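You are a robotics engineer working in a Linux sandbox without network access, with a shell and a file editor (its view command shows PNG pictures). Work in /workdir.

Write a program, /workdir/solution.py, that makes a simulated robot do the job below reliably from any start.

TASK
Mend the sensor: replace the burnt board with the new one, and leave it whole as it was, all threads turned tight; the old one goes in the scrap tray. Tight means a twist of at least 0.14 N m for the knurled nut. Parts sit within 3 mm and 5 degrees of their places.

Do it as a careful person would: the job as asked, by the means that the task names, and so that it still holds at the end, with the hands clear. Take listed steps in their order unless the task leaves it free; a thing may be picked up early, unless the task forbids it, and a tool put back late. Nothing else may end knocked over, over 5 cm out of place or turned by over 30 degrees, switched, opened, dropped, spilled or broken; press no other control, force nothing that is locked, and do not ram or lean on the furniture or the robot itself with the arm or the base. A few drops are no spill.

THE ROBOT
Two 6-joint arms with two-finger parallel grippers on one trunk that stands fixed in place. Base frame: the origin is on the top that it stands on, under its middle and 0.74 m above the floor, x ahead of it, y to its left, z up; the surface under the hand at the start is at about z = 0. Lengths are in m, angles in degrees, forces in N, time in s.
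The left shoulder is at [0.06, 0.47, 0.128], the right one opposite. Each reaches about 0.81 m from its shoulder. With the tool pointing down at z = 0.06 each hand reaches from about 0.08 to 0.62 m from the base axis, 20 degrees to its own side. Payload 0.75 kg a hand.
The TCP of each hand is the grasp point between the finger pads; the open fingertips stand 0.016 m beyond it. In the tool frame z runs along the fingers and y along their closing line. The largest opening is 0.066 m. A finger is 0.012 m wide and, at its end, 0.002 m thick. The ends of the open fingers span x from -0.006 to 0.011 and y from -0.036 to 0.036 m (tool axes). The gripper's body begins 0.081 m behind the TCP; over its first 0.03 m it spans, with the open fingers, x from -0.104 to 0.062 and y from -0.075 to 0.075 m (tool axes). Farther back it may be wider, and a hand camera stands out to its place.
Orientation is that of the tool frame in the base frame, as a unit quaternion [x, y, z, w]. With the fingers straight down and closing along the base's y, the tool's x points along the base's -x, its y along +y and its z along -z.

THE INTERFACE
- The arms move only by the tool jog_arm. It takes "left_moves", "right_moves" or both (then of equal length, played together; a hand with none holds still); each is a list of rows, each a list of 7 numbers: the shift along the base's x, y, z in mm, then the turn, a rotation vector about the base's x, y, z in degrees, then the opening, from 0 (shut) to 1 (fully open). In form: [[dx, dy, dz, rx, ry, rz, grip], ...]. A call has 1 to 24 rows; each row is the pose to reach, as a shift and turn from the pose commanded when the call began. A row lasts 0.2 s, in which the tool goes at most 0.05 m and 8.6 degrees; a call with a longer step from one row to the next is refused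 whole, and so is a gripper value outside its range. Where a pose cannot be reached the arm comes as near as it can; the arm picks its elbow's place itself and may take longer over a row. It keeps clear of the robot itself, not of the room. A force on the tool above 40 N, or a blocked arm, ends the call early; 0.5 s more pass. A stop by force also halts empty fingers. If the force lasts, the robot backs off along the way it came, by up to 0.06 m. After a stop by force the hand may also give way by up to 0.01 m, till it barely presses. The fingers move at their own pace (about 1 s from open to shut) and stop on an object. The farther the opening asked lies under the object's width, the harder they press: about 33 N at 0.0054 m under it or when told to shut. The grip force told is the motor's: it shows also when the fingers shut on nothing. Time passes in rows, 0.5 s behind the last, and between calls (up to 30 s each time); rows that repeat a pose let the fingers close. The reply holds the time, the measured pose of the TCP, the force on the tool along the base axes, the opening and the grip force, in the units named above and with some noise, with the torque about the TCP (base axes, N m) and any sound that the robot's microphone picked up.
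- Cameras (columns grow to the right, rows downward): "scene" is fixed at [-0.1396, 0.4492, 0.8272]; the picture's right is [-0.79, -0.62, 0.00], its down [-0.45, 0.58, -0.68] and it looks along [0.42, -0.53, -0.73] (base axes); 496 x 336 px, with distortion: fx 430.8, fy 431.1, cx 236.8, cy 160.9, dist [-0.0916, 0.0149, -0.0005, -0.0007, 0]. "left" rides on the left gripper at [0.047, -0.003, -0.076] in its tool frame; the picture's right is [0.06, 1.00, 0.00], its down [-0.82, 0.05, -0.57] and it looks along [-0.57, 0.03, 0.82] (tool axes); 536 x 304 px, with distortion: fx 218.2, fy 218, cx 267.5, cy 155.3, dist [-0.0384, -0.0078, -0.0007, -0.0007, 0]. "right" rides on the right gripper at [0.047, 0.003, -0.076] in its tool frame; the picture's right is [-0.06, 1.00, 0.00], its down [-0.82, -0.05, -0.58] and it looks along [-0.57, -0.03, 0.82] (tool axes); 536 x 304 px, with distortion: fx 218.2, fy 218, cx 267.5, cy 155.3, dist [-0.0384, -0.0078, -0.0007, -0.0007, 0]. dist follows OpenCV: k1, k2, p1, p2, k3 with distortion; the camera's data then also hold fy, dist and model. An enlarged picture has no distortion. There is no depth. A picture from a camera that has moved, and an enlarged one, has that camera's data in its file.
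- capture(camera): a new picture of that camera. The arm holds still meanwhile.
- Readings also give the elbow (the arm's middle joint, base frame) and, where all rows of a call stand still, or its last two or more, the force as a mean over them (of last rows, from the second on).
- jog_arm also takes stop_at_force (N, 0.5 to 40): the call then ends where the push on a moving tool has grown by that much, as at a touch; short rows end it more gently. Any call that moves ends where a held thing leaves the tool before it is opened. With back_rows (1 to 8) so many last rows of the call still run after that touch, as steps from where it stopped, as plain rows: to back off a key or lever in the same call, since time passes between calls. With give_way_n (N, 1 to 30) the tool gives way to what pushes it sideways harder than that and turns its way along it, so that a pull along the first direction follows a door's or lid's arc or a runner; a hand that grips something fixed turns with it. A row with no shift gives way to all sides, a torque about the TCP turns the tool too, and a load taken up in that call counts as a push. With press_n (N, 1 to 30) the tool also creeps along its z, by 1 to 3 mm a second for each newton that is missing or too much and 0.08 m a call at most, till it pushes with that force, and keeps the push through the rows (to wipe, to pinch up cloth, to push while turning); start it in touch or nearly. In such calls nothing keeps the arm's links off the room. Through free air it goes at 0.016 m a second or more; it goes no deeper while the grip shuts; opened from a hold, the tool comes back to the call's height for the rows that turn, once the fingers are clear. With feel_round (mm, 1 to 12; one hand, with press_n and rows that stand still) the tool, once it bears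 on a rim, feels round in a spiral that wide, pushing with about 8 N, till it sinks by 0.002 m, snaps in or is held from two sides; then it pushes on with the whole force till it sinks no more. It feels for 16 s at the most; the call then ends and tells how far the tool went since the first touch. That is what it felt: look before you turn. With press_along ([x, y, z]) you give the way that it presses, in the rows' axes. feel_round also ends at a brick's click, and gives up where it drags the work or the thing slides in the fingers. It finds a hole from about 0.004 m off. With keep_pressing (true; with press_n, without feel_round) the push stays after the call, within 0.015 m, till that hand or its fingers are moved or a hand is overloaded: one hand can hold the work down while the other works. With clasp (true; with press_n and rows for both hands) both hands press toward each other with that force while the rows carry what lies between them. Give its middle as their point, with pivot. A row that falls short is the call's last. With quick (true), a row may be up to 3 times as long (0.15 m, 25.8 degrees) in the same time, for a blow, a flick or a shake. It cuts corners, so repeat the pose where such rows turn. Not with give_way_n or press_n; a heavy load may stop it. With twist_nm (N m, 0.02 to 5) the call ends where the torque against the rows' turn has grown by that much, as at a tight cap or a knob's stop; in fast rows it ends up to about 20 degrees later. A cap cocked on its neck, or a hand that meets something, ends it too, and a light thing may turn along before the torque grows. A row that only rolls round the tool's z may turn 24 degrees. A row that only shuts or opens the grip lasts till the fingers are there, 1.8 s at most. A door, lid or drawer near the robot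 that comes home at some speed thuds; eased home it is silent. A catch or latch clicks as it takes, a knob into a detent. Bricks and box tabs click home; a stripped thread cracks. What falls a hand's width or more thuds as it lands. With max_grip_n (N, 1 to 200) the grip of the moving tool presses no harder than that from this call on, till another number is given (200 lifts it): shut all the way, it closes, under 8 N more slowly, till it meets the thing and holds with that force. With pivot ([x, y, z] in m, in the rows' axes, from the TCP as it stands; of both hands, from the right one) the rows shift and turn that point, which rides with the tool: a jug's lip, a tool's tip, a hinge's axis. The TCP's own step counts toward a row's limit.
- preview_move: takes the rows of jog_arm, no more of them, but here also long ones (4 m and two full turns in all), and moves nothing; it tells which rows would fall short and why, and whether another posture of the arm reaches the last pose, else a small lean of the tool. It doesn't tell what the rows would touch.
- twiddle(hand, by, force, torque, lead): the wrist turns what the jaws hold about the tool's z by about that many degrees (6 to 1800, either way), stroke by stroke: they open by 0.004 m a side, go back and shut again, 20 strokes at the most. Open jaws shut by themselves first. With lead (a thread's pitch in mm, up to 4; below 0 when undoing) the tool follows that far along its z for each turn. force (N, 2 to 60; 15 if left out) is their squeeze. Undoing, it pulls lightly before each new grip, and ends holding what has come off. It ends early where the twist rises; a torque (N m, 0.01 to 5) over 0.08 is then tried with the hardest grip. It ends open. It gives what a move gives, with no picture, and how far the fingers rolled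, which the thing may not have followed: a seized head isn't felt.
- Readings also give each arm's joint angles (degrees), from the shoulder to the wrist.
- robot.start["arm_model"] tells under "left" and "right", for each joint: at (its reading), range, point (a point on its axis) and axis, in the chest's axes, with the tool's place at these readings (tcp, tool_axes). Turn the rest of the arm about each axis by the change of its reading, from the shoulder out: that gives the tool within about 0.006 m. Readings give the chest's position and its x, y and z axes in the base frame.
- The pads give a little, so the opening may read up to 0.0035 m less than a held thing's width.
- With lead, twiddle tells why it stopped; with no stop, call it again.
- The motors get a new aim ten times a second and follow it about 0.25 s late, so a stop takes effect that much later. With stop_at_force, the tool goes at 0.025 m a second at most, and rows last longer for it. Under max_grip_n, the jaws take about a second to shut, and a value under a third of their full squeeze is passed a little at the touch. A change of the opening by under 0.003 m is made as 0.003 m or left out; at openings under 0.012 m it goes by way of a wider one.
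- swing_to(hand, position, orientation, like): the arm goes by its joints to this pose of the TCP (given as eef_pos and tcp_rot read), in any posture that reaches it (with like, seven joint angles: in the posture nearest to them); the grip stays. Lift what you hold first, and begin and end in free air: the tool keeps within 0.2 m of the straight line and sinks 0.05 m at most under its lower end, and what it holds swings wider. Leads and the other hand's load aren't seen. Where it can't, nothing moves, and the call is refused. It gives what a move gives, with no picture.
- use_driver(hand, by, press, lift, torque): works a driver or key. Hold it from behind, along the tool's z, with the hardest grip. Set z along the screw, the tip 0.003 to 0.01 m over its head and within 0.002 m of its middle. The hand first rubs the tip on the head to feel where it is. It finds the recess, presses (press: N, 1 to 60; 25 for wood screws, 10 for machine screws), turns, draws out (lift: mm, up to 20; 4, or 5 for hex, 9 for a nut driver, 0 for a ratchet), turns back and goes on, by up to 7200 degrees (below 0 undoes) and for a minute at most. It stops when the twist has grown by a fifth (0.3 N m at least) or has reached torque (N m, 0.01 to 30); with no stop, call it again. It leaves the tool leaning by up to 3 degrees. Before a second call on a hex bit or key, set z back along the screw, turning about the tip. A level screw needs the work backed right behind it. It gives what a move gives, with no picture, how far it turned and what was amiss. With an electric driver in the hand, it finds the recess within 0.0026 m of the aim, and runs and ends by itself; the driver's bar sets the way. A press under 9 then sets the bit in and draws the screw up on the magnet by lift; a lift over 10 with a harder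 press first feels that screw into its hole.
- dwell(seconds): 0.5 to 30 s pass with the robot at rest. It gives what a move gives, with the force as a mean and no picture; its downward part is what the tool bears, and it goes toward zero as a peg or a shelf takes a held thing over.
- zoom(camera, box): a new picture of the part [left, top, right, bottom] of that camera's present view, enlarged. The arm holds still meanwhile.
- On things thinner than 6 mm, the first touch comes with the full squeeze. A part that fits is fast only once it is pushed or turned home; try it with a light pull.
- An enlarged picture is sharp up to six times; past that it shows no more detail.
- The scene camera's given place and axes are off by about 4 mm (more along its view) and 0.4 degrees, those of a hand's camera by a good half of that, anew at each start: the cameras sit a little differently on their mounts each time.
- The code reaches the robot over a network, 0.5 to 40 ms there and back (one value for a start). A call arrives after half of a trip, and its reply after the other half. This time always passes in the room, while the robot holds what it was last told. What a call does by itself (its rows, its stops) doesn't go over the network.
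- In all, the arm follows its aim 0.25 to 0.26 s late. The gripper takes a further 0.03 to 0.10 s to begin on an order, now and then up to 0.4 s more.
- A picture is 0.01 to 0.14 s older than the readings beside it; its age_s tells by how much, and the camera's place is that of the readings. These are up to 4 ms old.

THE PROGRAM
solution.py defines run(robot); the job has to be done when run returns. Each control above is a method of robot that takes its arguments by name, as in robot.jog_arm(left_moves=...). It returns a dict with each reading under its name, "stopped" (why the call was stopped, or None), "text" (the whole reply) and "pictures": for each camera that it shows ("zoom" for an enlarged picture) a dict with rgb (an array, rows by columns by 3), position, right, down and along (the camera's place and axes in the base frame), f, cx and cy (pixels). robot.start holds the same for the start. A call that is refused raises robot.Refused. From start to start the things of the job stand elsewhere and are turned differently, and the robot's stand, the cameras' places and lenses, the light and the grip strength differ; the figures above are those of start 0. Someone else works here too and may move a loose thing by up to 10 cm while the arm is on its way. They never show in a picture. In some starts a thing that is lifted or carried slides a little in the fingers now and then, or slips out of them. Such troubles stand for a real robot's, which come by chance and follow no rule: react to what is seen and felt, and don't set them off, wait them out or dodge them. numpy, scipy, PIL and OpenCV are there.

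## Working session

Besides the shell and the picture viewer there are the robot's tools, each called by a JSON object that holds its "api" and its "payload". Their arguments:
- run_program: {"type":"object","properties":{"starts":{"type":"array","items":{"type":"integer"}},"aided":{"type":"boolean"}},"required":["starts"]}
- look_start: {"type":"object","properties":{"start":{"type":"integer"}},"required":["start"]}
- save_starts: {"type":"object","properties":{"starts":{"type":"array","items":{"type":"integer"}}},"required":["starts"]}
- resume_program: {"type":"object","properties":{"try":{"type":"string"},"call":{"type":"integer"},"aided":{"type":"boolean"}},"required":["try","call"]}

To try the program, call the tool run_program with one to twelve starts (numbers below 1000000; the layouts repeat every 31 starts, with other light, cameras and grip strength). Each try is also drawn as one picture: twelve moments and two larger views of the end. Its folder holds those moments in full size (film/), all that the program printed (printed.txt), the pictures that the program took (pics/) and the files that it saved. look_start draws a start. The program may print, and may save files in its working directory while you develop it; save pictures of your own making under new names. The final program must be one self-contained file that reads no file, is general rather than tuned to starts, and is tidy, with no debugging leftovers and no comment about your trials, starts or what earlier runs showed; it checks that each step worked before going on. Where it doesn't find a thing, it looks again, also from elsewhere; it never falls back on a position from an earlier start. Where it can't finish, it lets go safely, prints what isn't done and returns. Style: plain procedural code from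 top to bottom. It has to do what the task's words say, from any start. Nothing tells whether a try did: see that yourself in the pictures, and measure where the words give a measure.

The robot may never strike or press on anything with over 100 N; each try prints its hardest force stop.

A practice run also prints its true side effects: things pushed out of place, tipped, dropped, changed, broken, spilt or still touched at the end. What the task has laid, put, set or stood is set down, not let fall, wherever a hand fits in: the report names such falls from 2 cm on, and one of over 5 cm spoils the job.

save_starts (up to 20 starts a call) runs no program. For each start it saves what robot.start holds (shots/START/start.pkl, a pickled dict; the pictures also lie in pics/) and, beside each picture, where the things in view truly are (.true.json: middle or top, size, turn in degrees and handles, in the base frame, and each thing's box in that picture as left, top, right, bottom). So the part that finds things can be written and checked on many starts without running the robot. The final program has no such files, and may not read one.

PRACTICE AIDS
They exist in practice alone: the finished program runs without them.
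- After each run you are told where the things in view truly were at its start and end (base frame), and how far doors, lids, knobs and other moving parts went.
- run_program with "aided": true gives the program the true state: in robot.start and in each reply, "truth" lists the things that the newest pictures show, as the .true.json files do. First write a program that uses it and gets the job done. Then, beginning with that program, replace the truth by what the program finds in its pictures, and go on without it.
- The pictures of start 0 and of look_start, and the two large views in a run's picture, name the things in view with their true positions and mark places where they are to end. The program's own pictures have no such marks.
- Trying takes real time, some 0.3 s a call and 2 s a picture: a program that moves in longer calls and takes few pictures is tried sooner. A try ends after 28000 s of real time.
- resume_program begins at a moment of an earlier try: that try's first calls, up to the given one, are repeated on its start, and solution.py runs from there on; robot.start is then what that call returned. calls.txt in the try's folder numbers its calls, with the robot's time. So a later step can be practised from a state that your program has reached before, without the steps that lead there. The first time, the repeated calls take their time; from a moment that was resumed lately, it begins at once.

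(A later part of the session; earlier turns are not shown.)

```bash
cd /workdir && cat src/10_geometry.py src/20_arm.py
```

```text
"""Mends the gel touch sensor with two soft arms and their hand cameras.

The two knurled nuts and the four cover parts come off the studs and are laid on bare table. The burnt board
goes into the scrap tray, the new board and the cover go back on, and the nuts are turned tight.

Things are found by fitting their edges to pictures, and each arm learns the errors of its own readings from
such fits. Poses are 4 x 4 matrices in the base frame; lengths are in mm and angles in degrees.
"""
import cv2
import numpy as np
from numpy.linalg import inv, norm
from scipy import ndimage
from scipy.optimize import least_squares
from scipy.spatial.transform import Rotation


class Trouble(Exception):
    """A step that could not be brought about."""


class Slip(Trouble):
    """The held thing has left the fingers."""


# ---------------------------------------------------------------- poses

def pose(shift=(0, 0, 0), turn=(0, 0, 0)):
    T = np.eye(4)
    T[:3, :3] = Rotation.from_rotvec(np.array(turn, float), degrees=True).as_matrix()
    T[:3, 3] = shift
    return T


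def frame(axes, metres):
    """The pose with these three axes and this origin."""
    u, _, v = np.linalg.svd(np.array(axes, float).T)
    T = pose(np.array(metres) * 1000)
    T[:3, :3] = u @ v
    return T


def flat(x, y, z=0, yaw=0):
    return pose((x, y, z), (0, 0, yaw))


def turn_of(T):
    return Rotation.from_matrix(T[:3, :3]).as_rotvec(degrees=True)


def yaw_of(T):
    return np.degrees(np.arctan2(T[1, 0], T[0, 0]))


def tilt_of(T):
    return np.degrees(np.arccos(np.clip(T[2, 2], -1, 1)))


def levelled(T, z=None):
    return flat(T[0, 3], T[1, 3], T[2, 3] if z is None else z, yaw_of(T))


def raised(T, dz):
    return pose((0, 0, dz)) @ T


def gap(A, B):
    """Shift and turn that lead from pose A to pose B, in the common axes."""
    return np.r_[B[:3, 3] - A[:3, 3], turn_of(B @ inv(A))]


def apply(T, points):
    return np.asarray(points, float) @ T[:3, :3].T + T[:3, 3]


def wrap(angle, period=360):
    return (angle + period / 2) % period - period / 2


def box_distance(x, y, a, b, r=0):
    """Signed distance from a rectangle with half sides a and b and corner radius r."""
    u, v = abs(x) - a + r, abs(y) - b + r
    return np.hypot(np.maximum(u, 0), np.maximum(v, 0)) + np.minimum(np.maximum(u, v), 0) - r


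# ---------------------------------------------------------------- the arms

JOINTS = [0, 1, 3, 4, 5, 6]
SHOULDER = np.array([0, 1, 0, 0, 0, 0])
MARGINS = np.array([3, 3, 22, 3, 4, 3])  # kept from the ends of the joints' ranges
FRICTION = np.array([0.11, 0.65, 0.41, 0.16, 0.18, 0.17])  # how far a moving joint trails its order
YIELD = 0.0126  # degrees by which shoulder and elbow give, for each newton and each mm a degree of lever
OPENING = 66.0
TIP = 16.0  # from the TCP to the fingertips
DOWN = pose(turn=(180, 0, 0))


def new_arm(robot, side):
    start = robot.start
    model = start["arm_model"][side]
    chest = frame(start["chest axes"], start["chest position"])
    axes = np.array(model["axis"])[JOINTS] @ chest[:3, :3].T
    arm = dict(robot=robot, side=side, at=np.array(model["at"])[JOINTS],
               limits=np.array(model["range"])[JOINTS], axes=axes / norm(axes, axis=1)[:, None],
               points=apply(chest, np.array(model["point"])[JOINTS] * 1000),
               home=chest @ frame(model["tool_axes"], model["tcp"]), lens=start["pictures"][side],
               table=np.median(start["pictures"][side]["rgb"], (0, 1)), offset=np.zeros(6), opening=OPENING,
               views=[], held=None, resting=False, aligned=False, surveys=0)
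    read(arm, start)
    T = forward(arm, arm["q"])[0]
    arm["mount"] = inv(T) @ given_camera(arm["lens"])
    arm["order"] = solve(arm, flat(*T[:3, 3], 90 * round(yaw_of(T) / 90)) @ DOWN, arm["q"])
    arm["sag"] = arm["mean sag"] = arm["order"] - arm["q"]
    return arm


def forward(arm, q):
    """Tool pose and Jacobian at joint angles q."""
    T, points, axes = np.eye(4), [], []
    for point, axis, angle in zip(arm["points"], arm["axes"], np.radians(q - arm["at"])):
        points.append(T[:3, :3] @ point + T[:3, 3])
        axes.append(T[:3, :3] @ axis)
        step = np.eye(4)
        step[:3, :3] = cv2.Rodrigues(axis * angle)[0]
        step[:3, 3] = point - step[:3, :3] @ point
        T = T @ step
    T = T @ arm["home"]
    return T, np.vstack([np.radians(np.cross(axes, T[:3, 3] - np.array(points))).T, np.array(axes).T])


def solve(arm, goal, q):
    for _ in range(25):
        T, J = forward(arm, q)
        miss = gap(T, goal)
        if norm(miss) < 0.005:
            return q
        step = np.linalg.solve(J.T @ J + 1e-4 * np.eye(6), J.T @ miss)
        q = q + step * min(1, 15 / abs(step).max())
    return None


def joints_for(arm, goal):
    """The joint readings at which the tool truly has this pose; None if it is out of reach."""
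    q = arm["at"].copy()
    out = goal[:2, 3] - arm["points"][0, :2]
    was = arm["home"][:2, 3] - arm["points"][0, :2]
    swing = wrap(np.degrees(np.arctan2(out[1], out[0]) - np.arctan2(was[1], was[0])))
    q[0] += swing * np.sign(arm["axes"][0, 2])
    q[5] += wrap(yaw_of(goal) - yaw_of(arm["home"]) - swing) * np.sign(arm["axes"][5, 2])
    q = solve(arm, goal, q)
    if q is None:
        return None
    q = q - arm["offset"]
    q[5] = wrap(q[5])
    return q if np.all((q > arm["limits"][:, 0] + MARGINS) & (q < arm["limits"][:, 1] - MARGINS)) else None


def read(arm, reply):
    """Takes over a reply's readings; joint angles and TCP pose together are finer than either."""
    side = arm["side"]
    q = np.array(reply[side + "_joint angles"])[JOINTS]
    T, J = forward(arm, q)
    told = frame(Rotation.from_quat(reply[side + "_tcp_rot"]).as_matrix().T, reply[side + "_eef_pos"])
    arm["q"] = q + np.linalg.solve(J.T @ J + 4 * np.eye(6), J.T @ gap(T, told))
    arm["width"] = reply[side + "_grip_width"] * 1000
    arm["force"] = np.array(reply[side + "_wrist_force"])
    arm["reply"] = reply


def tool(arm):
    return forward(arm, arm["q"] + arm["offset"])[0]


def camera(arm):
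    return tool(arm) @ arm["mount"]


def slack(arm):
    """How far the order to each joint leads it; within FRICTION, the joint stays where it is."""
    return arm["order"] - arm["sag"] - arm["q"]


def play(arm, orders, opening=None, **options):
    """Gives the joints these orders in turn, as rows of jog_arm. Returns why it was stopped, if so."""
    opening = arm["opening"] = arm["opening"] if opening is None else opening
    path, last = [], arm["order"]
    for order in orders:
        change = gap(forward(arm, last)[0], forward(arm, order)[0])
        rolling = not np.any((order - last)[:5])
        count = int(abs(order - last)[5] / 23.5 if rolling else max(norm(change[:3]) / 45, norm(change[3:]) / 8)) + 1
        path += [last + (order - last) * (k + 1) / count for k in range(count)]
        last = order
    for first in range(0, len(path), 24):
        begin = forward(arm, arm["order"])[0]
        rows = [[*gap(begin, forward(arm, order)[0]).tolist(), opening / OPENING] for order in path[first:first + 24]]
        read(arm, arm["robot"].jog_arm(**{arm["side"] + "_moves": rows}, **options))
        stopped, held = arm["reply"]["stopped"], arm["held"]
        arm["order"] = path[first + len(rows) - 1]
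        if stopped or "out of reach" in arm["reply"]["text"]:
            stopped = stopped or ("out of reach" if abs(slack(arm)).max() > 5 else None)
            arm["order"] = arm["q"] + arm["mean sag"]
        if held and arm["width"] < held["width"] - 5:
            arm["held"] = None
            raise Slip("the %s slipped from the fingers" % held["name"])
        if stopped:
            return stopped
    return None


def learn_sag(arm, before):
    """After a move through free air, each joint that moved trails its order by its friction."""
    moved = arm["q"] - before
    lead = np.where(abs(moved) > 0.4, np.sign(moved) * FRICTION, np.clip(slack(arm), -1.5 * FRICTION, 1.5 * FRICTION))
    arm["sag"] = np.where((np.arange(6) < 3) | (abs(moved) > 1) | (abs(slack(arm)) > 0.5),
                          arm["order"] - arm["q"] - lead, arm["sag"])
    arm["mean sag"] = 0.9 * arm["mean sag"] + 0.1 * arm["sag"]


def go(arm, goal, step=35.0, opening=None, free=True, **options):
    """Takes the tool along a straight line to the goal, by so many mm a row, leading each joint by its friction."""
    begin, end = arm["q"], joints_for(arm, goal)
    if end is None:
        raise Trouble("a place is out of the %s arm's reach" % arm["side"])
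    origin = tool(arm)
    way = goal[:3, 3] - origin[:3, 3]
    swing = max(norm(turn_of(goal @ inv(origin))), abs(end - begin)[5] - abs(end - begin)[0])
    count = int(1.15 * max(norm(way) / step, swing / min(6.5, step / 3))) + 1
    path = [begin]
    for share in np.arange(1, count + 1) / count:
        share -= 0.15 * np.sin(2 * np.pi * share) / (2 * np.pi)
        q = begin + share * (end - begin) + arm["offset"]
        T = forward(arm, q)[0]
        T[:3, 3] = origin[:3, 3] + share * way
        straight = solve(arm, T, q)
        path.append((q if straight is None else straight) - arm["offset"])
    lead, orders = np.clip(slack(arm), -FRICTION, FRICTION), []
    for k in range(count):
        lead = np.where(abs(path[k + 1] - path[k]) > 0.03 / count, np.sign(path[k + 1] - path[k]) * FRICTION, lead)
        orders += [q + arm["sag"] + lead for q in (path[k:k + 2] if k == 0 and step < 20 else path[k + 1:k + 2])]
    stopped = play(arm, orders, opening, **options)
    if free and not stopped:
        learn_sag(arm, path[max(0, count - 3)] if count > 3 else begin)
    return stopped


def settle(arm, goal, within=0.5, height=1.0, lean=0.8, tries=12):
    """Creeps to the goal, leaving the finest part to the wrist. Tells whether it got there."""
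    scale = np.array([within, within, height, lean, lean, within])
    for attempt in range(tries + 1):
        T, J = forward(arm, arm["q"] + arm["offset"])
        miss = gap(T, goal) / scale
        there = max(norm(miss[:2]), abs(miss[2]), norm(miss[3:5]), abs(miss[5])) < 1
        if there or attempt == tries:
            return there
        J = J / scale[:, None]
        used = np.ones(6, bool)
        for _ in range(2):
            move = np.linalg.solve((J * used).T @ (J * used) + np.diag([8, 8, 8, 1, 1, 1]), (J * used).T @ miss)
            used = abs(move) > 0.05
        way, before = np.where(abs(move) > 0.03, np.sign(move), 0), arm["q"]
        if play(arm, [arm["order"] + move + way * np.maximum(0.8 * FRICTION - way * slack(arm), 0)]):
            return False
        learn_sag(arm, before)


def swung_up(arm, goal, height):
    """The pose at this height over the goal from which the shoulder alone brings the tool there."""
    q = solve(arm, goal, arm["q"] + arm["offset"])
    if q is None:
        raise Trouble("a place is out of the %s arm's reach" % arm["side"])
    return forward(arm, q + SHOULDER * height / forward(arm, q)[1][2, 1])[0]


def swing_down(arm, level):
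    """Lowers the tool by the shoulder alone: its way then doesn't depend on when the other joints break loose."""
    sink = -forward(arm, arm["q"])[1][2, 1]
    begin = arm["order"] + SHOULDER * (np.sign(sink) * FRICTION - slack(arm))
    for _ in range(2):
        depth = tool(arm)[2, 3] - level
        if depth > 2:
            play(arm, [begin + SHOULDER * share * depth / sink for share in np.linspace(0, 1, 5)])
            begin = arm["order"]


def relax(arm):
    """Takes the strain off the joints, so that they don't creep."""
    play(arm, [arm["q"] + arm["sag"]])


def bear_down(arm, force):
    """Has shoulder and elbow press the tool down with about this force beyond their friction."""
    lever = -forward(arm, arm["q"])[1][2] * (0, 1, 1, 0, 0, 0)
    play(arm, [arm["q"] + arm["sag"] + np.sign(lever) * FRICTION + YIELD * force * lever])


def set_fingers(arm, opening, **options):
    play(arm, [arm["order"]] * 2, opening, **options)


def wrist(arm, q=None):
    """The wrist's roll; above zero is anticlockwise seen from above."""
    return (arm["q"] if q is None else q)[5] * np.sign(arm["axes"][5, 2])


def with_wrist(arm, goal, angle):
    """The goal, turned about the tool's axis so that the wrist has this roll."""
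    reachable = [(turn, q) for turn in (0, 90) for q in [joints_for(arm, goal @ flat(0, 0, 0, turn))] if q is not None]
    if not reachable:
        raise Trouble("a place is out of the %s arm's reach" % arm["side"])
    return goal @ flat(0, 0, 0, reachable[0][0] + wrist(arm, reachable[0][1]) - angle)


def roll(arm, angle, opening, step=23.0, **options):
    """Sets the fingers, then rolls the wrist alone by this angle."""
    count = int(abs(angle) / step) + 1
    change = np.array([0, 0, 0, 0, 0, angle * np.sign(arm["axes"][5, 2])])
    return play(arm, [arm["order"] + change * k / count for k in range(count + 1)], opening, **options)
```

```bash
cd /workdir && cat src/50_moves.py
```

```text
# ---------------------------------------------------------------- getting about

CLEAR = 105.0  # fingertips at this height pass over the sensor, also with a load
REACH = 540.0  # from a shoulder, with the fingers down
STATIONS = [(250, 150), (300, 90), (230, 280)]  # where the hands look round, each on its own side


def hand_at(P, x=0.0, y=0.0, z=0.0):
    """The tool's pose with its fingertips at this point of the frame P."""
    return P @ flat(x, y, z + TIP) @ DOWN


def to_shoulder(arm, T):
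    return arm["points"][0, :2] - T[:2, 3]


def reaches(arm, T):
    return norm(to_shoulder(arm, T)) <= REACH


def radial(arm, T):
    """The level frame at T whose x points to the arm's shoulder."""
    x, y = to_shoulder(arm, T)
    return flat(*T[:3, 3], np.degrees(np.arctan2(y, x)))


def facing(arm, T):
    """T or T turned by half a turn: the one that suits the wrist and keeps the gripper's body off the trunk."""
    def merit(U):
        return U[:3, 0] @ radial(arm, U)[:3, 0] + min(0, norm(apply(U, (-100, 0, 0))[:2]) - 85) / 15

    return max((T, T @ flat(0, 0, 0, 180)), key=merit)


def off_trunk(T):
    """Tells whether the gripper keeps clear of the robot's trunk at this pose."""
    out = norm(T[:2, 3])
    return out > 94 + 16 * abs(T[:2, 1] @ T[:2, 3]) / out


def within_reach(arm, goal):
    """The goal, drawn toward the shoulder and turned a little if need be."""
    for back in range(0, 200, 10):
        for turn in (0, 20, -20):
            T = pose(back * radial(arm, goal)[:3, 0]) @ goal @ flat(0, 0, 0, turn)
            if off_trunk(T) and joints_for(arm, T) is not None:
                return T
    raise Trouble("a place is out of the %s arm's reach" % arm["side"])


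def travel(arm, goal, opening=None):
    """Goes to the goal; unless that is close by, at a height that clears everything."""
    here = tool(arm)
    way = gap(here, goal)
    stations = [(goal, opening)]
    if norm(way[:2]) > 45 or abs(way[5]) > 15:
        stations = [(within_reach(arm, raised(T, CLEAR + TIP - T[2, 3])), fingers)
                    for T, fingers in ((here, None), (goal, opening)) if T[2, 3] < CLEAR + TIP - 6] + stations
    for station, fingers in stations:
        if go(arm, station, opening=fingers):
            raise Trouble("the %s arm was stopped on its way" % arm["side"])


def rest(arm):
    if not arm["resting"]:
        travel(arm, with_wrist(arm, hand_at(flat(300, 1.02 * arm["points"][0, 1]), z=265), 0), OPENING)
        arm["resting"] = True


def use(job, arm):
    """Makes this the working arm, with the other one out of its way."""
    for other in job["arms"]:
        if other is not arm:
            rest(other)
    arm["resting"] = False
    job["arm"] = arm
    return arm


def arm_for(job, *names):
    """The arm that reaches the first of these things and, if one does, the others too; gauged on first use."""
    def cost(arm):
        far = [norm(to_shoulder(arm, job["places"][name])) for name in names if name in job["places"]]
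        return max(far[0], REACH), max(far) > REACH, max(far) - 40 * (arm is job["arm"])

    arm = use(job, min(job["arms"], key=cost))
    if not arm["views"]:
        learn_arm(job, arm, names[0])
    return arm


# ---------------------------------------------------------------- looking

def forms(job, name):
    """What the thing may look like: the sensor with and without the part that is in doubt."""
    if name != "sensor":
        return [KINDS[name]]
    doubt = job["doubt"]
    return [sensor_kind(job["on"])] + ([sensor_kind({**job["on"], doubt: KINDS[doubt]["seat"]})] if doubt else [])


def seat_of(job, name):
    """The pose of a part or nut on the sensor."""
    return job["places"]["sensor"] @ flat(KINDS[name]["x"], 0, job["on"].get(name, KINDS[name]["seat"]))


def in_tray(job, P):
    return np.all(abs(apply(inv(job["places"]["scrap tray"]), P[:3, 3])[:2]) < (40, 28))


def ground(job, name, P):
    """The height of what the thing stands on at P."""
    return TRAY_FLOOR if name != "scrap tray" and in_tray(job, P) else 0.0


def lies_flat(job, name, P):
    return tilt_of(P) < 5 and abs(P[2, 3] - ground(job, name, P)) < 6


def look_round(job, arm, x, y, count=6):
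    """Whole pictures to all sides from high above this place."""
    station = within_reach(arm, hand_at(radial(arm, flat(np.clip(x, 220, 330), y)), z=255))
    travel(arm, with_wrist(arm, station, 180 / count - 180), OPENING)
    pictures = []
    for turn in [0] + [360 / count] * (count - 1):
        roll(arm, turn, OPENING)
        arm["aligned"] = arm["aligned"] or find_mount(arm)
        pictures.append(overview(job, arm))
    return pictures


def clashes(job, points, but):
    """Tells whether any of the points lies in the table, the sensor or a part, but for the named ones."""
    others = [(job["places"]["sensor"], KINDS["base"])]
    for part in PARTS:
        if part not in but and (part in job["on"] or part in job["places"]):
            others.append((seat_of(job, part) if part in job["on"] else job["places"][part], KINDS[part]))
    for T, thing in others:
        x, y, z = apply(inv(T), points).T
        if np.any((box_distance(x, y, *thing["half"]) < 0) & (z < thing["top"])):
            return True
    return points[:, 2].min() < -3


def fits_in(job, name, P):
    (a, b), thick = KINDS[name]["half"], KINDS[name]["top"]
    points = [(i * a, j * b, thick / 2) for i in (-0.85, -0.4, 0, 0.4, 0.85) for j in (-0.7, 0, 0.7)]
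    return not clashes(job, apply(P, points), [name] if name in NUTS else [name] + NUTS)


def off_studs(job, T, opening):
    """Tells whether the fingers' links and the gripper's body keep clear of the studs at this pose."""
    x, y, z = apply(inv(T) @ job["places"]["sensor"], [(STUD_X, 0, STUD_TOP), (-STUD_X, 0, STUD_TOP)]).T
    links = (TIP - z > 64) & (-32 < x) & (x < 38) & (abs(y) < opening / 2 + 46)
    body = (TIP - z > 93) & (-107 < x) & (x < 65) & (abs(y) < 78)
    return not np.any(links | body)


def room_for_fingers(job, T, opening, name):
    points = [(x, side * (opening / 2 + 2 + 0.45 * up), TIP - up)
              for x in (-5, 12) for side in (1, -1) for up in (0, 8, 15, 35, 55)]
    return off_studs(job, T, opening) and not clashes(job, apply(T, points), [name])


def may_lean(job, name, P):
    """Tells whether a part at P is off the table, or so near another thing that it may lean on that."""
    if name not in PARTS:
        return False
    rim = outline(*np.add(KINDS[name]["half"], 4), 10, 6)[0]
    rings = np.vstack([rim, rim * (0.7, 0.35)])
    return not lies_flat(job, name, P) or clashes(job, apply(P, np.c_[rings, np.full(len(rings), 4)]), [name])


def distinct(job, name, found, least):
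    """The best of these (score, pose) that lie apart, each turned the way nearest to the thing's last pose."""
    places, (apart, count) = [], (15, 5) if name in NUTS else (45, 3)
    for score, P in sorted(found, key=lambda c: -c[0]):
        if score > least and P[0, 3] < 450 and norm(P[:2, 3]) > 75 and all(norm(gap(P, Q)[:2]) > apart for Q in places):
            turned = abs(wrap(yaw_of(P) - yaw_of(job["places"].get(name, P)))) > 90
            places.append(P @ flat(0, 0, 0, 180 * turned))
    return places[:count]


def best_places(job, name, pictures):
    """The likeliest places of the thing on the table in these pictures."""
    others = [other for other in job["places"] if other not in (name, "scrap tray", *job["on"])]

    def vacant(P):
        apart = all(norm(gap(P, job["places"][other])[:2]) > (35 if other == "sensor" else 15) for other in others)
        return apart and (name not in NUTS or fits_in(job, name, P))

    found = [c for picture in pictures for form in forms(job, name) for c in candidates(picture, form, None, vacant)]
    return distinct(job, name, found, 0.36 if name in NUTS else 0.44)


def next_station(arm):
    x, y = STATIONS[arm["surveys"] % len(STATIONS)]
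    arm["surveys"] += 1
    return x, y * np.sign(arm["points"][0, 1])


def survey(job, names):
    """Looks round with both hands, each time from other stations, and notes where the named things seem to be."""
    pictures = [picture for arm in job["arms"] for picture in look_round(job, use(job, arm), *next_station(arm), 4)]
    for name in names:
        for P in best_places(job, name, pictures)[:1]:
            job["places"][name] = P


def map_table(job, arm, x, y):
    for picture in look_round(job, arm, x, y):
        chart(job, picture)


def examine(job, arm, name, P, spread):
    """An enlarged picture of the thing near P, and the best fit of it."""
    shapes = NUT_FORMS if name in NUTS else forms(job, name)
    picture = take(arm, corners(P, shapes[0], 6 + 2 * spread[0]))
    return picture, best_fit(picture, [P], shapes, spread)


def confirm(job, arm, name, P, close):
    """Looks at the thing from above, then from close by. Returns its pose and form, or None."""
    thing, floor, rough = forms(job, name)[0], ground(job, name, P), not arm["views"]
    P, top = levelled(P, floor), box_of(thing)[2]
    views = [(32, max(top + 50, 110), (7, 7, 7, 3, 3, 3) if rough else (6, 6, 2.5, 1.2, 1.2, 4), np.inf),
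             (20, max(top + 14, 50), (1.5, 1.5, 1.5, 0.8, 0.8, 1), 4)]
    least = 0.42 if name in NUTS else 0.5
    for back, height, spread, leeway in views[:1 + close]:
        view = within_reach(arm, hand_at(radial(arm, P) if name in NUTS else facing(arm, P), back, 0, height))
        if name in PARTS and not all(room_for_fingers(job, view, OPENING + spare, name) for spare in (-10, 10)):
            view = raised(view, CLEAR - height)
        travel(arm, view, OPENING)
        found = examine(job, arm, name, P, spread)[1]
        if (found["score"] < least or tilt_of(found["pose"]) > (11 if rough else 5)
                or abs(found["pose"][2, 3] - floor) > (25 if rough else 6) or norm(gap(P, stood(found))[:2]) > leeway):
            return None
        P, least = stood(found), max(least, 0.75 * min(found["score"], 0.9))
    return P, found["form"]


def confirm_askew(job, arm, name, P):
    """Likewise for a part that has fallen onto something, and may lie high or lean; two views have to agree."""
    thing, lean = KINDS[name], 0.2 if name in NUTS else 1
    views = [(40, 140, (5, 5, 7, 5 * lean, 5 * lean, 4)), (0, CLEAR, (2, 2, 3, 3 * lean, 3 * lean, 1.5))]
    for back, height, spread in views:
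        level = radial(arm, P) if name in NUTS else facing(arm, levelled(P))
        travel(arm, within_reach(arm, hand_at(level, back, 0, max(height - P[2, 3], height - 55))), OPENING)
        picture = take(arm, corners(P, thing, 16))
        tried = [P] + [levelled(P, z) @ pose(turn=(*turn, 0)) for z, *turn in ASKEW[:3] if back and name not in NUTS]
        found = best_fit(picture, tried, FALLEN[name], spread)
        change, P = norm(gap(P, found["pose"])[:3 if name in NUTS else 6]), found["pose"]
        if found["score"] < 0.6 or not fits_in(job, name, P):
            return None
    if change > 8 or tilt_of(P) > 48 or likeness(picture, found["seen"][None], thing)[0] < 0.7:
        return None
    return P if tilt_of(P) > 4 and name not in NUTS else stood(found), found["form"]


def view_stud(job, arm, name, rise=2):
    """A picture from close above a nut's stud, and the sensor as it shows there."""
    picture = take(arm, corners(seat_of(job, name), NUT, 0))
    return picture, fit(picture, job["places"]["sensor"], sensor_kind(job["on"]), (2.5, 2.5, rise, 0.8, 0.8, 2))


def watch_nut(job, arm, name):
    """From close above, notes anew where the sensor stands and how high the nut is.
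    If the nut is seen, returns the line of sight to the middle of its top."""
    picture, found = view_stud(job, arm, name)
    if found["score"] < 0.55 or tilt_of(found["pose"]) > 4:
        raise Trouble("the sensor no longer stands where it did")
    stud = found["pose"] @ flat(KINDS[name]["x"], 0)
    job["places"]["sensor"] = stood(found, (KINDS[name]["x"], 0, STUD_TOP))
    nut = fit(picture, stud @ flat(0, 0, job["on"].get(name, NUT_SEAT + 3)), NUT, (0.15, 0.15, 2.5, 0.1, 0.1, 1))
    if nut["score"] < 0.65:  # a loose nut has play on its stud
        nut = max(nut, fit(picture, stud @ flat(0, 0, NUT_LOOSE), NUT, (0.9, 0.9, 1, 0.5, 0.5, 1)),
                  key=lambda found: found["score"])
    height = (inv(stud) @ nut["pose"])[2, 3]
    if nut["score"] < 0.5 or not NUT_SEAT - 4 < height < NUT_LOOSE + 4:
        return None
    job["on"][name], eye = height, picture["pose"][:3, 3]
    return eye, apply(nut["pose"], (0, 0, NUT["top"])) - eye


def settle_doubt(job, arm):
    """From above the sensor, makes out whether the part in doubt is on it."""
    name, seat = job["doubt"], seat_of(job, job["doubt"])
    if name in NUTS:
        travel(arm, hand_at(levelled(pose(seat[:3, 3]) @ flat(0, 0, 0, yaw_of(tool(arm))), 0), z=96))
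        watch_nut(job, arm, name)
    else:
        picture, sensor = examine(job, arm, "sensor", job["places"]["sensor"], (1.5, 1.5, 1.5, 1.5, 1.5, 1))
        found = match(picture, sensor["pose"] @ flat(0, 0, KINDS[name]["seat"]), KINDS[name]["shape"], [0.4] * 6)
        beneath, itself = (likeness(picture, sensor["seen"][None], form)[0] for form in forms(job, "sensor"))
        if found["score"] > 0.54 and itself > beneath - 0.4:
            job["on"][name] = KINDS[name]["seat"]
    job["doubt"] = None


def guesses(job, arm, name):
    """Places to look for the thing: where it was, then round about, then all round, and last on top of things."""
    last = job["places"][name]
    yield last
    travel(arm, within_reach(arm, hand_at(radial(arm, levelled(last, 0)), 70, 0, 200)), OPENING)
    pictures = [overview(job, arm)]
    yield from best_places(job, name, pictures)
    pictures += look_round(job, arm, *last[:2, 3])
    yield from best_places(job, name, pictures[1:])
    if name in PARTS:
        found = [candidates(picture, FALLEN[name][0], last, lambda P: fits_in(job, name, P)) for picture in pictures]
        yield from distinct(job, name, sum(found, []), 0.33)


def locate(job, arm, name, close=True):
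    """Finds the thing afresh; failing that, looks from everywhere for the next try. The hand stays above it."""
    for guess in guesses(job, arm, name):
        if norm(to_shoulder(arm, guess)) > REACH + 25:
            continue
        askew = may_lean(job, name, guess)
        result = confirm_askew(job, arm, name, guess) if askew else confirm(job, arm, name, guess, close)
        if result:
            job["places"][name], job["form"][name] = result
            job["seen by"][name] = arm["side"]
            if name == "sensor" and job["doubt"]:
                settle_doubt(job, arm)
            return job["places"][name]
    survey(job, [name])
    raise Trouble("the %s is not where it was" % name)


def learn_arm(job, arm, name):
    """Finds the offsets of the arm's joints from several views of one thing."""
    P = locate(job, arm, name, close=False)
    low = 0.7 * (STUD_TOP - box_of(forms(job, name)[0])[2])
    spread = (5, 5, 7, 3, 3, 3)
    for turn, lean, back, height in ((0, 0, 35, 125), (0, 0, 45, 185), (40, 0, 45, 135), (-40, 0, 45, 135),
                                     (0, -20, 25, 135), (0, 0, 25, 108)):
        view = facing(arm, P) @ flat(0, 0, 0, turn) @ flat(back, 0, height - low + TIP) @ pose(turn=(0, lean, 0)) @ DOWN
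        go(arm, within_reach(arm, view))
        picture, found = examine(job, arm, name, P, spread)
        if found["score"] > 0.5:
            P, spread = levelled(calibrate(arm, picture, found), 0), (3, 3, 3, 1.5, 1.5, 1.5)
    if len(arm["views"]) < 4:
        arm["views"], arm["offset"] = [], np.zeros(6)
        raise Trouble("the %s arm could not get its bearings" % arm["side"])
    job["places"][name], job["seen by"][name] = P, None


def glance(job, arm, name):
    """Past the held thing, from one side or the other, makes sure that the sensor or tray stands where it was seen."""
    P, thing = job["places"][name], forms(job, name)[0]
    views = [hand_at(facing(arm, P), 20, y, CLEAR + 10) for y in (100, -100)]
    for view in sorted(views, key=lambda T: abs(T[0, 3] - 240)):
        if 110 < view[0, 3] < 390:
            travel(arm, within_reach(arm, view))
            found = fit(take(arm, corners(P, thing, 10)), P, thing, (2, 2, 1.5, 0.8, 0.8, 1.5))
            if found["score"] > 0.52 and norm(gap(P, stood(found))[:2]) < (7 if name == "sensor" else 12):
                return
    raise Trouble("the %s no longer stands where it did" % name)


def free_spot(job, arms, name, roomy=False):
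    """A place for the thing on bare table, near the sensor but not by the trunk, that these arms can reach.
    A roomy one also has room for a hand that leans there."""
    taken = np.full(GRID.shape[:2], 999.0)
    for other, P in job["places"].items():
        if other != name and other not in job["on"]:
            local = apply(inv(P), GRID)
            half = (72, 52) if other == "sensor" else KINDS[other]["half"]
            taken = np.minimum(taken, box_distance(local[..., 0], local[..., 1], *half))
    blots = ndimage.label(~job["bare"], np.ones((3, 3)))[0]
    strange = ((blots > 0) & (np.bincount(blots.ravel())[blots] > 6) & (taken > 20)) | (norm(GRID, axis=-1) < 60)
    open_ = 5 * ndimage.distance_transform_edt(~np.pad(strange, 1, constant_values=True))[1:-1, 1:-1]
    regions = ndimage.label(open_ > 22)[0]
    open_ = open_ * (regions == np.bincount(regions[regions > 0]).argmax())
    room = np.minimum(open_, taken)

    def at(values, points):
        return ndimage.map_coordinates(values, ((points - GRID[0, 0, :2]) / 5).T[::-1], order=1)

    cells = GRID[::2, ::2, :2].reshape(-1, 2)
    nearest, farthest = (280, REACH - 55) if roomy else (230, REACH - (8 if len(arms) > 1 else 30))
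    for arm in arms:
        far = norm(cells - arm["points"][0, :2], axis=1)
        cells = cells[(far > nearest) & (far < farthest) & (cells[:, 0] >= 90)]
    detour = norm(cells - job["places"]["sensor"][:2, 3], axis=1) + 3 * np.maximum(0, 200 - norm(cells, axis=1))
    for other in job["arms"]:  # the strip where one hand can pass a board to the other is kept free
        if len(arms) == 1 and other is not arms[0] and not reaches(other, job["places"]["sensor"]):
            detour += 4 * np.maximum(0, REACH + 50 - norm(cells - other["points"][0, :2], axis=1))
    toward = arms[0]["points"][0, :2] - cells
    length, width = (45, 70) if roomy else (0, 42) if name in NUTS else (27, 52)
    best = (np.inf, None)
    for turn in (-60, -40, -20, 20, 40, 60) if roomy else range(-60, 61, 15):
        yaws = np.arctan2(toward[:, 1], toward[:, 0]) + np.radians(turn)
        along = np.c_[np.cos(yaws), np.sin(yaws)]
        lack = np.maximum(width - np.min([at(room, cells + k * length * along) for k in (-1, 0, 1)], 0), 0)
        for x, y, need in [(0, 50, 30), (0, -50, 30), (-55, 0, 62), (55, 0, 55)][:2 + len(arms)]:  # the gripper's body
            lack = np.maximum(lack, 0.7 * (need - at(open_, cells + x * along + y * along[:, ::-1] * (-1, 1))))
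        cost = detour + 0.7 * abs(turn) + 25 * lack
        k = cost.argmin()
        if cost[k] < best[0] and lack[k] < 18:
            best = (cost[k], flat(*cells[k], 0, np.degrees(yaws[k])))
    if best[1] is None:
        if not arms[0]["held"]:
            map_table(job, arms[0], *next_station(arms[0]))
        raise Trouble("there is no room on the table for the %s" % name)
    return best[1]
```

```bash
cd /workdir && cat src/60_job.py src/90_run.py
```

```text
# ---------------------------------------------------------------- handling

GRIP = 30.0  # N
TRUNK_FOOT = 62.0  # its radius
GRIPS = [(22, 0, 0), (9, 0, 0), (11, 22, 60), (11, -22, -60)]  # spare opening; place along a plate; turn about a nut
AIMS = [(0, 0), (0, 0), (1.2, 0), (-1.2, 0), (0, 1.2), (0, -1.2),  # beside the seat, for each go at the studs
        (1.4, 1.4), (-1.4, -1.4), (1.4, -1.4), (-1.4, 1.4)]
PAD = 2.0  # the middle of the finger pads on the tool's x
SLANT = 12.0  # the hand makes up for so much of a thing's lean in the fingers
LEAN = 38.0  # of the hand when it turns a nut over
NUT_OPENING = 32.0
NUT_LEVEL = 74.5  # the fingertips' height when they turn a nut: on its side, but above the gel
STROKE = 165.0  # the wrist rolls between minus and plus this
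TIGHT = 0.28  # N m as read, which leaves the required 0.14 a margin for the wrist's friction


def come_down(arm, goal, opening):
    """Lowers the open fingers round a thing."""
    travel(arm, goal @ flat(0, 0, -22), opening)
    settle(arm, goal @ flat(0, 0, -18), 1.5, 4, 1.5, 4)
    blocked = go(arm, goal, 7, free=False) or gap(goal, tool(arm))[2] > 4.5 and arm["force"][2] > 9
    if not blocked:
        settle(arm, goal, 1.0, 1.0, 1.2, 5)
    if blocked or gap(goal, tool(arm))[2] > 3.5:
        raise Trouble("the fingers met something on their way down")
    relax(arm)


def shut_on(arm, name):
    set_fingers(arm, 0, max_grip_n=GRIP)
    if not -4 < arm["width"] - 2 * KINDS[name]["half"][1] < 2:
        raise Trouble("the fingers did not get the %s" % name)


def hold(job, arm, name, P, form):
    """Notes that the thing at P is now in the fingers, which centre it."""
    grasp = inv(tool(arm)) @ P
    grasp[1, 3] = 0
    arm["held"] = dict(name=name, width=arm["width"], grasp=grasp, form=form)
    job["on"].pop(name, None)
    job.update(fallen=None, misses=0)


def tipped(job, name):
    """By how much a nut was last seen to have fallen over."""
    return job["form"].get(name, NUT).get("tipped", 0)


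def grips_on(job, arm, name, P, anywhere=False):
    """The tool's pose and opening for each of the GRIPS that leaves the fingers room."""
    thing, grips = KINDS[name], []
    for spare, along, turn in GRIPS:
        if name in NUTS and tipped(job, name) != 90:
            goal = hand_at(P @ flat(0, 0, 0, yaw_of(radial(arm, P)) - yaw_of(P) + turn), -PAD, 0, thing["depth"])
        else:
            goal = hand_at(facing(arm, P), (0 if name in NUTS else along) - PAD, 0, thing["depth"])
        opening = min(OPENING, 2 * thing["half"][1] + spare)
        if off_trunk(goal) and (anywhere or room_for_fingers(job, goal, opening, name)):
            grips.append((goal, opening))
    return grips


def righted(name, P):
    """A leaning plate's pose, turned toward level about its lower long edge by as much as a grip squares it."""
    lean = np.degrees(np.arcsin(P[2, 1]))
    edge = flat(0, -np.copysign(KINDS[name]["half"][1], lean))
    return P @ edge @ pose(turn=(-np.clip(lean, -SLANT, SLANT), 0, 0)) @ inv(edge)


def draw_clear(job, arm, name, P):
    """With both fingertips on a plate that lies too close to something, slides it to where it can be gripped."""
    for shift in ((0, 25), (0, -25), (35, 0), (-35, 0), (30, 25), (30, -25), (-30, 25), (-30, -25)):
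        there = P @ flat(*shift)
        if fits_in(job, name, there) and grips_on(job, arm, name, there):
            goal = hand_at(facing(arm, P @ flat(0, 0, 0, 90)), -PAD, 0, KINDS[name]["top"])
            come_down(arm, raised(goal, 2), 55)
            go(arm, raised(goal, -3), 2, free=False)
            go(arm, raised(there @ inv(P) @ goal, -3), 3, free=False)
            go(arm, raised(tool(arm), 30), 10, free=False)
            job["places"][name] = there
            return
    raise Trouble("there is no room for the fingers beside the %s" % name)


def pick(job, arm, name, P):
    """Takes the thing up from P; after a miss, with another grip. Tells whether it is held.
    What lies under the trunk's foot is drawn out first, and what comes up askew is put back."""
    grips, level = grips_on(job, arm, name, P, name in job["on"]), lies_flat(job, name, P)
    job["misses"] += 1
    if not grips and level and name not in NUTS and job["misses"] % 3:
        draw_clear(job, arm, name, P)
        return False
    if not grips and not off_studs(job, hand_at(facing(arm, P)), OPENING):  # the hand has to lean less than the plate
        P = righted(name, P)
        grips = grips_on(job, arm, name, P)
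    grips = grips or grips_on(job, arm, name, P, True)[-3:]
    if not grips:
        raise Trouble("the %s lies too close to the trunk" % name)
    goal, opening = grips[(job["misses"] - 1) % len(grips)]
    if name in job["on"] and job["misses"] > 1:  # the fingers may have caught a wider part beneath
        goal = raised(goal, 1.5)
    come_down(arm, goal, opening)
    shut_on(arm, name)
    turn = 0 if tipped(job, name) == 90 else yaw_of(goal) - yaw_of(P)
    hold(job, arm, name, P @ flat(0, 0, 0, turn), job["form"][name] if name in NUTS else KINDS[name])
    low = tool(arm)
    under = TRUNK_FOOT - box_distance(*inv(P)[:2, 3], *KINDS[name]["half"])
    if under > 0:
        low[:2, 3] += (1.3 * under + 4) * P[:2, 3] / norm(P[:2, 3])
        go(arm, raised(low, 2), 4, free=False)
    go(arm, raised(low, 15 if level else max(15, STUD_TOP + 6 - P[2, 3])), 6, free=False)
    if level and name not in NUTS:
        go(arm, within_reach(arm, raised(low, CLEAR)))
        if measure_grasp(arm) and askew_by(arm) > SLANT:
            go(arm, low, 4, free=False)
            let_go(job, arm)
            return False
    return True


def measure_grasp(arm):
    """Sees how the thing sits in the fingers. Tells whether that could be made out."""
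    held = arm["held"]
    thing, guess = held["form"], tool(arm) @ held["grasp"]
    picture = dict(take(arm, corners(guess, thing, 6)), of_held=True)
    for spread in ((1.5, 0.7, 1.5, 1.5, 2.5, 1.5), (5, 1, 4, 2, 10, 2), (5, 1, 5, 2, 20, 2)):
        found = fit(picture, guess, thing, spread)
        if found["score"] > (0.35 if held["name"] in NUTS else 0.55):
            held["grasp"] = inv(tool(arm)) @ found["pose"]
            return True
    return False


def askew_by(arm):
    return tilt_of(DOWN @ arm["held"]["grasp"])


def load_to(arm, P):
    """The tool's pose that brings the held thing to P."""
    return P @ inv(arm["held"]["grasp"])


def touch_down(arm, P):
    """The tool's pose at which the held thing, or else a fingertip, meets the ground at P."""
    T, held = load_to(arm, P), arm["held"]
    if askew_by(arm) > SLANT:
        back = turn_of(levelled(T @ DOWN) @ inv(T @ DOWN)) * (1 - SLANT / askew_by(arm))
        T = pose(P[:3, 3], back) @ pose(-P[:3, 3]) @ T
    ends = apply(T @ held["grasp"], [(side * held["form"]["half"][0], 0, 0) for side in (1, -1)])
    tips = apply(T, [(x, 0, TIP + 1.5) for x in (-2, 9)])
    return raised(T, P[2, 3] - min(ends[:, 2].min(), tips[:, 2].min()))


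def let_go(job, arm):
    held, arm["held"] = arm["held"], None
    job["places"][held["name"]] = levelled(tool(arm) @ held["grasp"])
    relax(arm)
    set_fingers(arm, min(OPENING, arm["width"] + 10))
    go(arm, raised(tool(arm), 30), 10)


def set_down(job, arm, P):
    """Lowers the held thing till it stands at P, and lets go."""
    travel(arm, raised(touch_down(arm, P), 40))
    leeway = 5 if measure_grasp(arm) else 18  # what can't be made out in the fingers may hang lower
    goal = touch_down(arm, P)
    go(arm, raised(goal, 12), 12)
    if go(arm, raised(goal, -1.5), 4, free=False) or gap(goal, tool(arm))[2] > leeway:
        job["bare"] &= norm(GRID[..., :2] - P[:2, 3], axis=-1) > 40
        raise Trouble("the %s met something where it was to be set down" % arm["held"]["name"])
    let_go(job, arm)


def put_on_studs(job, arm):
    """Threads the held part onto both studs, or the held nut onto its stud, and sets it down there."""
    name = arm["held"]["name"]
    glance(job, arm, "sensor")
    seat = seat_of(job, name)
    seat = levelled(pose(seat[:3, 3] - job["places"]["sensor"][:3, 3]) @ facing(arm, job["places"]["sensor"]))
    clear = STUD_TOP - KINDS[name]["seat"]
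    for dx, dy in AIMS:
        aim = seat @ flat(dx, dy)
        travel(arm, load_to(arm, raised(aim, clear + 14)))
        if not measure_grasp(arm) or askew_by(arm) > (7 if name in NUTS else 1.5 * SLANT):
            raise Trouble("the %s does not sit straight in the fingers" % name)
        entry = load_to(arm, raised(aim, clear))
        go(arm, swung_up(arm, entry, 5), 5)
        settle(arm, swung_up(arm, entry, 4), 0.6, 1.5, 1.2, 8)
        swing_down(arm, entry[2, 3] - 7)
        measure_grasp(arm)
        now = tool(arm) @ arm["held"]["grasp"]
        if gap(aim, now)[2] < clear - 3 and tilt_of(now) < 6:
            go(arm, load_to(arm, raised(aim, -5)), 5, free=False)
            if abs(gap(load_to(arm, aim), tool(arm))[2]) < 4.3:
                job["doubt"] = name
                return let_go(job, arm)
        go(arm, raised(tool(arm), gap(tool(arm), entry)[2] + 10), 5, free=False)
    raise Trouble("the %s does not go onto the studs" % name)


# ---------------------------------------------------------------- the nuts

def turn_over(job, arm, name, P):
    """Gives a fallen nut a quarter turn toward upright: on open table, a leaning hand rolls it half round."""
    chart(job, overview(job, arm))
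    spot = free_spot(job, [arm], name, roomy=True) @ flat(-45, 0)
    pick(job, arm, name, P)
    set_down(job, arm, spot)
    form = job["form"][name]
    for _ in range(2):
        middle = spot @ flat(0, 0, form["middle"])
        goal = hand_at(middle @ pose(turn=(0, LEAN, 0)), -PAD, 0, -2)
        go(arm, goal @ flat(0, 0, -30), opening=42)
        found = fit(take(arm, corners(spot, form, 12)), spot, form, (3, 3, 2, 1.5, 1.5, 1))
        if found["score"] < 0.5:
            raise Trouble("the %s is not where it was set down" % name)
        spot = flat(*stood(found)[:3, 3], yaw_of(spot))
    come_down(arm, goal, 42)
    shut_on(arm, name)
    middle = inv(tool(arm)) @ middle
    go(arm, raised(tool(arm), 50), 10)
    roll(arm, -np.copysign(180, wrist(arm)), 0)
    for above in (10, 0):
        go(arm, raised(tool(arm), spot[2, 3] + 9 + above - (tool(arm) @ middle)[2, 3]), 4 + above, free=above > 0)
    relax(arm)
    set_fingers(arm, NUT_OPENING)
    go(arm, raised(tool(arm), CLEAR), 15)


def at_nut(job, arm, name, angle):
    """The tool's pose for turning the nut, with the wrist at this roll."""
    level = NUT_LEVEL + np.clip(job["on"][name] - NUT_SEAT, 0, NUT_LOOSE - NUT_SEAT) / 2
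    return with_wrist(arm, hand_at(job["places"]["sensor"], KINDS[name]["x"], 0, level), angle)


def grip_nut(job, arm, name, angle):
    """Rolls the wrist to this angle, clear of the gel, then centres on the nut as it is seen and grips it."""
    goal = at_nut(job, arm, name, angle)
    afar = norm(gap(tool(arm), goal)[:3]) > 9
    if not afar:
        set_fingers(arm, NUT_OPENING)
    travel(arm, with_wrist(arm, raised(goal, 22 if afar else 12), wrist(arm)), NUT_OPENING)
    roll(arm, angle - wrist(arm), NUT_OPENING)
    if afar:
        watch_nut(job, arm, name)
        come_down(arm, at_nut(job, arm, name, angle), NUT_OPENING)
    else:
        go(arm, goal, 6)
    for allowed in (1.1, 1.1, 1.6, 2.5):
        watch_nut(job, arm, name)
        goal = at_nut(job, arm, name, angle)
        settle(arm, goal, 0.8, 1.3, 1.3, 8)
        shut_on(arm, name)
        if norm(gap(tool(arm), goal)[:2]) < allowed:
            return
        relax(arm)
        set_fingers(arm, NUT_OPENING)
    raise Trouble("the fingers do not come to the middle of the %s" % name)


def stud_depth(job, arm, name):
    """How far beyond the tool the nut's stud shows; the errors of the arm's readings have no part in that."""
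    found = view_stud(job, arm, name, 4)[1]
    stud = arm["mount"] @ found["seen"] @ flat(KINDS[name]["x"], 0, NUT_SEAT)
    return stud[2, 3] if found["score"] > 0.5 else np.nan


def pull_off(job, arm, name):
    """Pulls lightly on the gripped nut. If it rises and the sensor stays, takes it off; else gives way again."""
    before, height = tool(arm), job["on"][name]
    hold(job, arm, name, before @ DOWN @ flat(0, 0, job["places"]["sensor"][2, 3] + NUT_LOOSE - before[2, 3]), NUT)
    depth = stud_depth(job, arm, name)
    go(arm, raised(before, 10), 4, free=False)
    light = arm["force"][2] > -9
    if stud_depth(job, arm, name) - depth > (3 if light else 6):
        go(arm, raised(before, 22), 5, free=False)
        return True
    arm["held"], job["on"][name] = None, height
    go(arm, before, 4, free=False)
    relax(arm)
    return False


def unscrew(job, arm, name):
    """Turns the nut back, stroke by stroke, till it comes off its stud."""
    job["tightened"].discard(name)
    for _ in range(14):
        grip_nut(job, arm, name, -STROKE)
        bear_down(arm, 1)
        if roll(arm, 2 * STROKE, 0):
            raise Trouble("the hand was stopped in turning the %s" % name)
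        relax(arm)
        job["on"][name] += STROKE / 180
        if job["on"][name] > NUT_LOOSE and pull_off(job, arm, name):
            return
    raise Trouble("the %s does not come off" % name)


def twist(arm):
    return abs(arm["reply"][arm["side"] + "_torque"][2])


def seated(job, arm, name):
    """Tells whether the nut is down on the bezel, by where lines of sight from two sides cross."""
    lines, way = [], -np.copysign(1, wrist(arm))
    for turn in (0, 180, -120, 60):
        if len(lines) < 2:
            roll(arm, way * turn, NUT_OPENING)
            lines += filter(None, [watch_nut(job, arm, name)])
    if len(lines) < 2:
        return False
    (eye, sight), (other_eye, other_sight) = lines
    share = np.linalg.lstsq(np.c_[sight, -other_sight], other_eye - eye, rcond=None)[0][0]
    job["on"][name] = eye[2] + share * sight[2] - NUT["top"]
    return job["on"][name] < NUT_SEAT + 3


def twist_home(arm):
    """Turns on by small steps. Tells whether the twist has reached TIGHT with the nut still fully in the fingers."""
    bear_down(arm, 5)
    for _ in range(12):
        if wrist(arm) < -STROKE - 2 or roll(arm, -4, 0) or arm["width"] < 2 * NUT["half"][1] - 4.5:
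            return False
        if twist(arm) >= TIGHT:
            return True
    return False


def tighten(job, name):
    """Turns the nut down till it proves tight in two grips running, and sees that it then sits on the bezel."""
    arm = arm_for(job, "sensor")
    if job["seen by"].get("sensor") != arm["side"]:
        locate(job, arm, "sensor")
    for _ in range(16):
        grip_nut(job, arm, name, STROKE)
        was_tight = name in job["tightened"]
        job["tightened"].discard(name)
        if not was_tight:
            bear_down(arm, 5)
        if was_tight or roll(arm, -2 * STROKE, 0, 23 if job["on"][name] > NUT_SEAT + 3 else 12, twist_nm=0.1):
            if twist_home(arm):
                job["tightened"].add(name)
        relax(arm)
        job["on"][name] = max(job["on"][name] - (STROKE - wrist(arm)) / 360, NUT_SEAT)
        if was_tight and name in job["tightened"]:
            set_fingers(arm, NUT_OPENING)
            go(arm, raised(tool(arm), 14), 7)
            if seated(job, arm, name):
                job["seen by"].pop("sensor")  # the twist may have turned it
                return True
            break
    raise Trouble("the %s is not down and tight" % name)


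# ---------------------------------------------------------------- the job

def lies_in(job, name, goal):
    P = job["places"][name]
    return lies_flat(job, name, P) and not tipped(job, name) and goal == ("scrap tray" if in_tray(job, P) else "table")


def advance(job, name, goal):
    """Carries the thing one stage toward the goal: table, sensor or scrap tray. True once it is seen to be there."""
    if job["doubt"]:
        locate(job, arm_for(job, "sensor"), "sensor")
    source = "sensor" if name in job["on"] else name
    if job["fallen"] != name:
        if source == goal:
            return True
        if source == name and lies_in(job, name, goal):
            locate(job, arm_for(job, name), name, close=False)
            return lies_in(job, name, goal)
    arm = arm_for(job, source, goal)
    direct = goal != "table" and reaches(arm, job["places"][goal])
    if direct and job["seen by"].get(goal) != arm["side"]:
        locate(job, arm, goal)
    P = locate(job, arm, source)
    if source == name and tipped(job, name):
        turn_over(job, arm, name, P)
        return False
    if not direct:
        chart(job, overview(job, arm))
        spot = free_spot(job, [arm] + [other for other in job["arms"] if other is not arm and goal != "table"], name)
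    if source == "sensor" and name in NUTS:
        unscrew(job, arm, name)
    elif not pick(job, arm, name, seat_of(job, name) if source == "sensor" else P):
        return False
    if not direct:
        set_down(job, arm, spot)
    elif goal == "sensor":
        put_on_studs(job, arm)
    else:
        glance(job, arm, goal)
        set_down(job, arm, raised(facing(arm, job["places"][goal]), TRAY_FLOOR))
    return False


def free_hand(job):
    """Sets down whatever the working hand holds, opens it and lifts it clear."""
    arm = job["arm"]
    relax(arm)
    if arm["held"]:
        name = arm["held"]["name"]
        go(arm, within_reach(arm, raised(tool(arm), max(5, CLEAR + TIP - tool(arm)[2, 3]))), 6, free=False)
        set_down(job, arm, free_spot(job, [arm], name))
    elif tool(arm)[2, 3] < CLEAR + TIP:
        set_fingers(arm, min(OPENING, arm["width"] + 10))
        go(arm, within_reach(arm, raised(tool(arm), CLEAR + TIP - tool(arm)[2, 3])), 10)


def persist(job, step, name, *details):
    """Repeats a step on a thing till it tells that it is done; after a mishap it starts from what is seen."""
    for mishaps in range(10):
        try:
            if mishaps:
                free_hand(job)
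            for _ in range(8):
                if step(job, name, *details):
                    return
            raise Trouble("the %s does not get there" % name)
        except (Trouble, job["robot"].Refused) as trouble:
            print("Trying again:", trouble)
            job["seen by"].clear()
            job["fallen"] = name if isinstance(trouble, Slip) else None
            if name in PARTS:
                if isinstance(trouble, Slip) or name not in job["places"]:
                    job["places"][name] = levelled(tool(job["arm"]) @ DOWN, 0)
                if reaches(job["arm"], job["places"]["sensor"]):
                    job["on"].pop(name, None)
                    job["doubt"] = name
    raise Trouble("too many mishaps with the %s" % name)


def get_bearings(job, name):
    """Finds the named thing, the new board and the tray, and maps the bare table round the first."""
    wanted = (name, "new board", "scrap tray")
    survey(job, wanted)
    for thing in wanted:
        if thing not in job["places"]:
            raise Trouble("the %s is not to be seen" % thing)
    map_table(job, arm_for(job, name), *job["places"][name][:2, 3])
    return True


def fasten(job, name):
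    """Brings the nut onto its stud, if it is not there, and turns it tight."""
    return advance(job, name, "sensor") and tighten(job, name)


def new_job(robot):
    arms = [new_arm(robot, side) for side in ("left", "right")]
    return {
        "robot": robot,
        "arms": arms,
        "arm": arms[0],  # the one at work
        "on": {name: KINDS[name]["seat"] for name in ["burnt board"] + COVER} | dict.fromkeys(NUTS, NUT_SEAT),
        "doubt": None,  # a part of which it is not known whether it is on the sensor
        "tightened": set(NUTS),
        "places": {},  # where each thing was last seen or put
        "form": {},  # how it looked then
        "seen by": {},  # and to which arm
        "bare": np.zeros(GRID.shape[:2], bool),  # the cells of GRID with nothing on them
        "fallen": None,  # a part that has slipped and is not yet taken up again
        "misses": 0,  # grips that have failed in a row
    }


def mend(job):
    persist(job, get_bearings, "sensor")
    for name in NUTS + COVER[::-1]:
        persist(job, advance, name, "table")
    persist(job, advance, "burnt board", "scrap tray")
    for name in ["new board"] + COVER:
        persist(job, advance, name, "sensor")
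    for name in NUTS:
        persist(job, fasten, name)
    persist(job, fasten, NUTS[0])  # tightening the second nut may have eased the first


def not_done(job):
    """What the job still lacks, by what was last seen and felt."""
    lacks = ["the %s is not on the sensor" % name for name in ["new board"] + COVER + NUTS if name not in job["on"]]
    lacks += ["the %s is not tight" % name for name in NUTS if name in job["on"] and name not in job["tightened"]]
    taken_off = "burnt board" in job["places"] and "burnt board" not in job["on"]
    if not (taken_off and lies_in(job, "burnt board", "scrap tray")):
        lacks.append("the burnt board is not in the scrap tray")
    return lacks


def clear_hands(job):
    """Leaves both hands empty and out of the way. What can't be put on bare table is lowered where it is."""
    arm = job["arm"]
    for attempt in range(3):
        try:
            if attempt and arm["held"]:
                low = within_reach(arm, hand_at(levelled(tool(arm) @ DOWN, 0), z=2))
                go(arm, low, 4, free=False, stop_at_force=15)
                let_go(job, arm)
            free_hand(job)
            for each in job["arms"]:
                rest(each)
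            return
        except (Trouble, job["robot"].Refused) as trouble:
            print("In clearing the hands:", trouble)


def run(robot):
    job = new_job(robot)
    try:
        mend(job)
        print("The sensor is mended, both nuts are tight and the burnt board is in the scrap tray.")
    except Exception as trouble:
        print("Stopped: %s. Not done: %s." % (trouble, "; ".join(not_done(job)) or "the last check of the nuts"))
    clear_hands(job)
```

```bash
cd /workdir && cat src/*.py > solution.py && python3 -m py_compile solution.py && awk 'length>120' solution.py | wc -l && grep -n -i -E "truth|pickle|open\(|imwrite|debug|TODO" solution.py; python3 -m pyflakes solution.py 2>/dev/null; rm -rf old/src_057; cp -r src old/src_057; cp solution.py old/solution_057_clean.py; md5sum solution.py
```

```text
0
fc1c3033f85c0f896f2af2517e7dca63  solution.py
```

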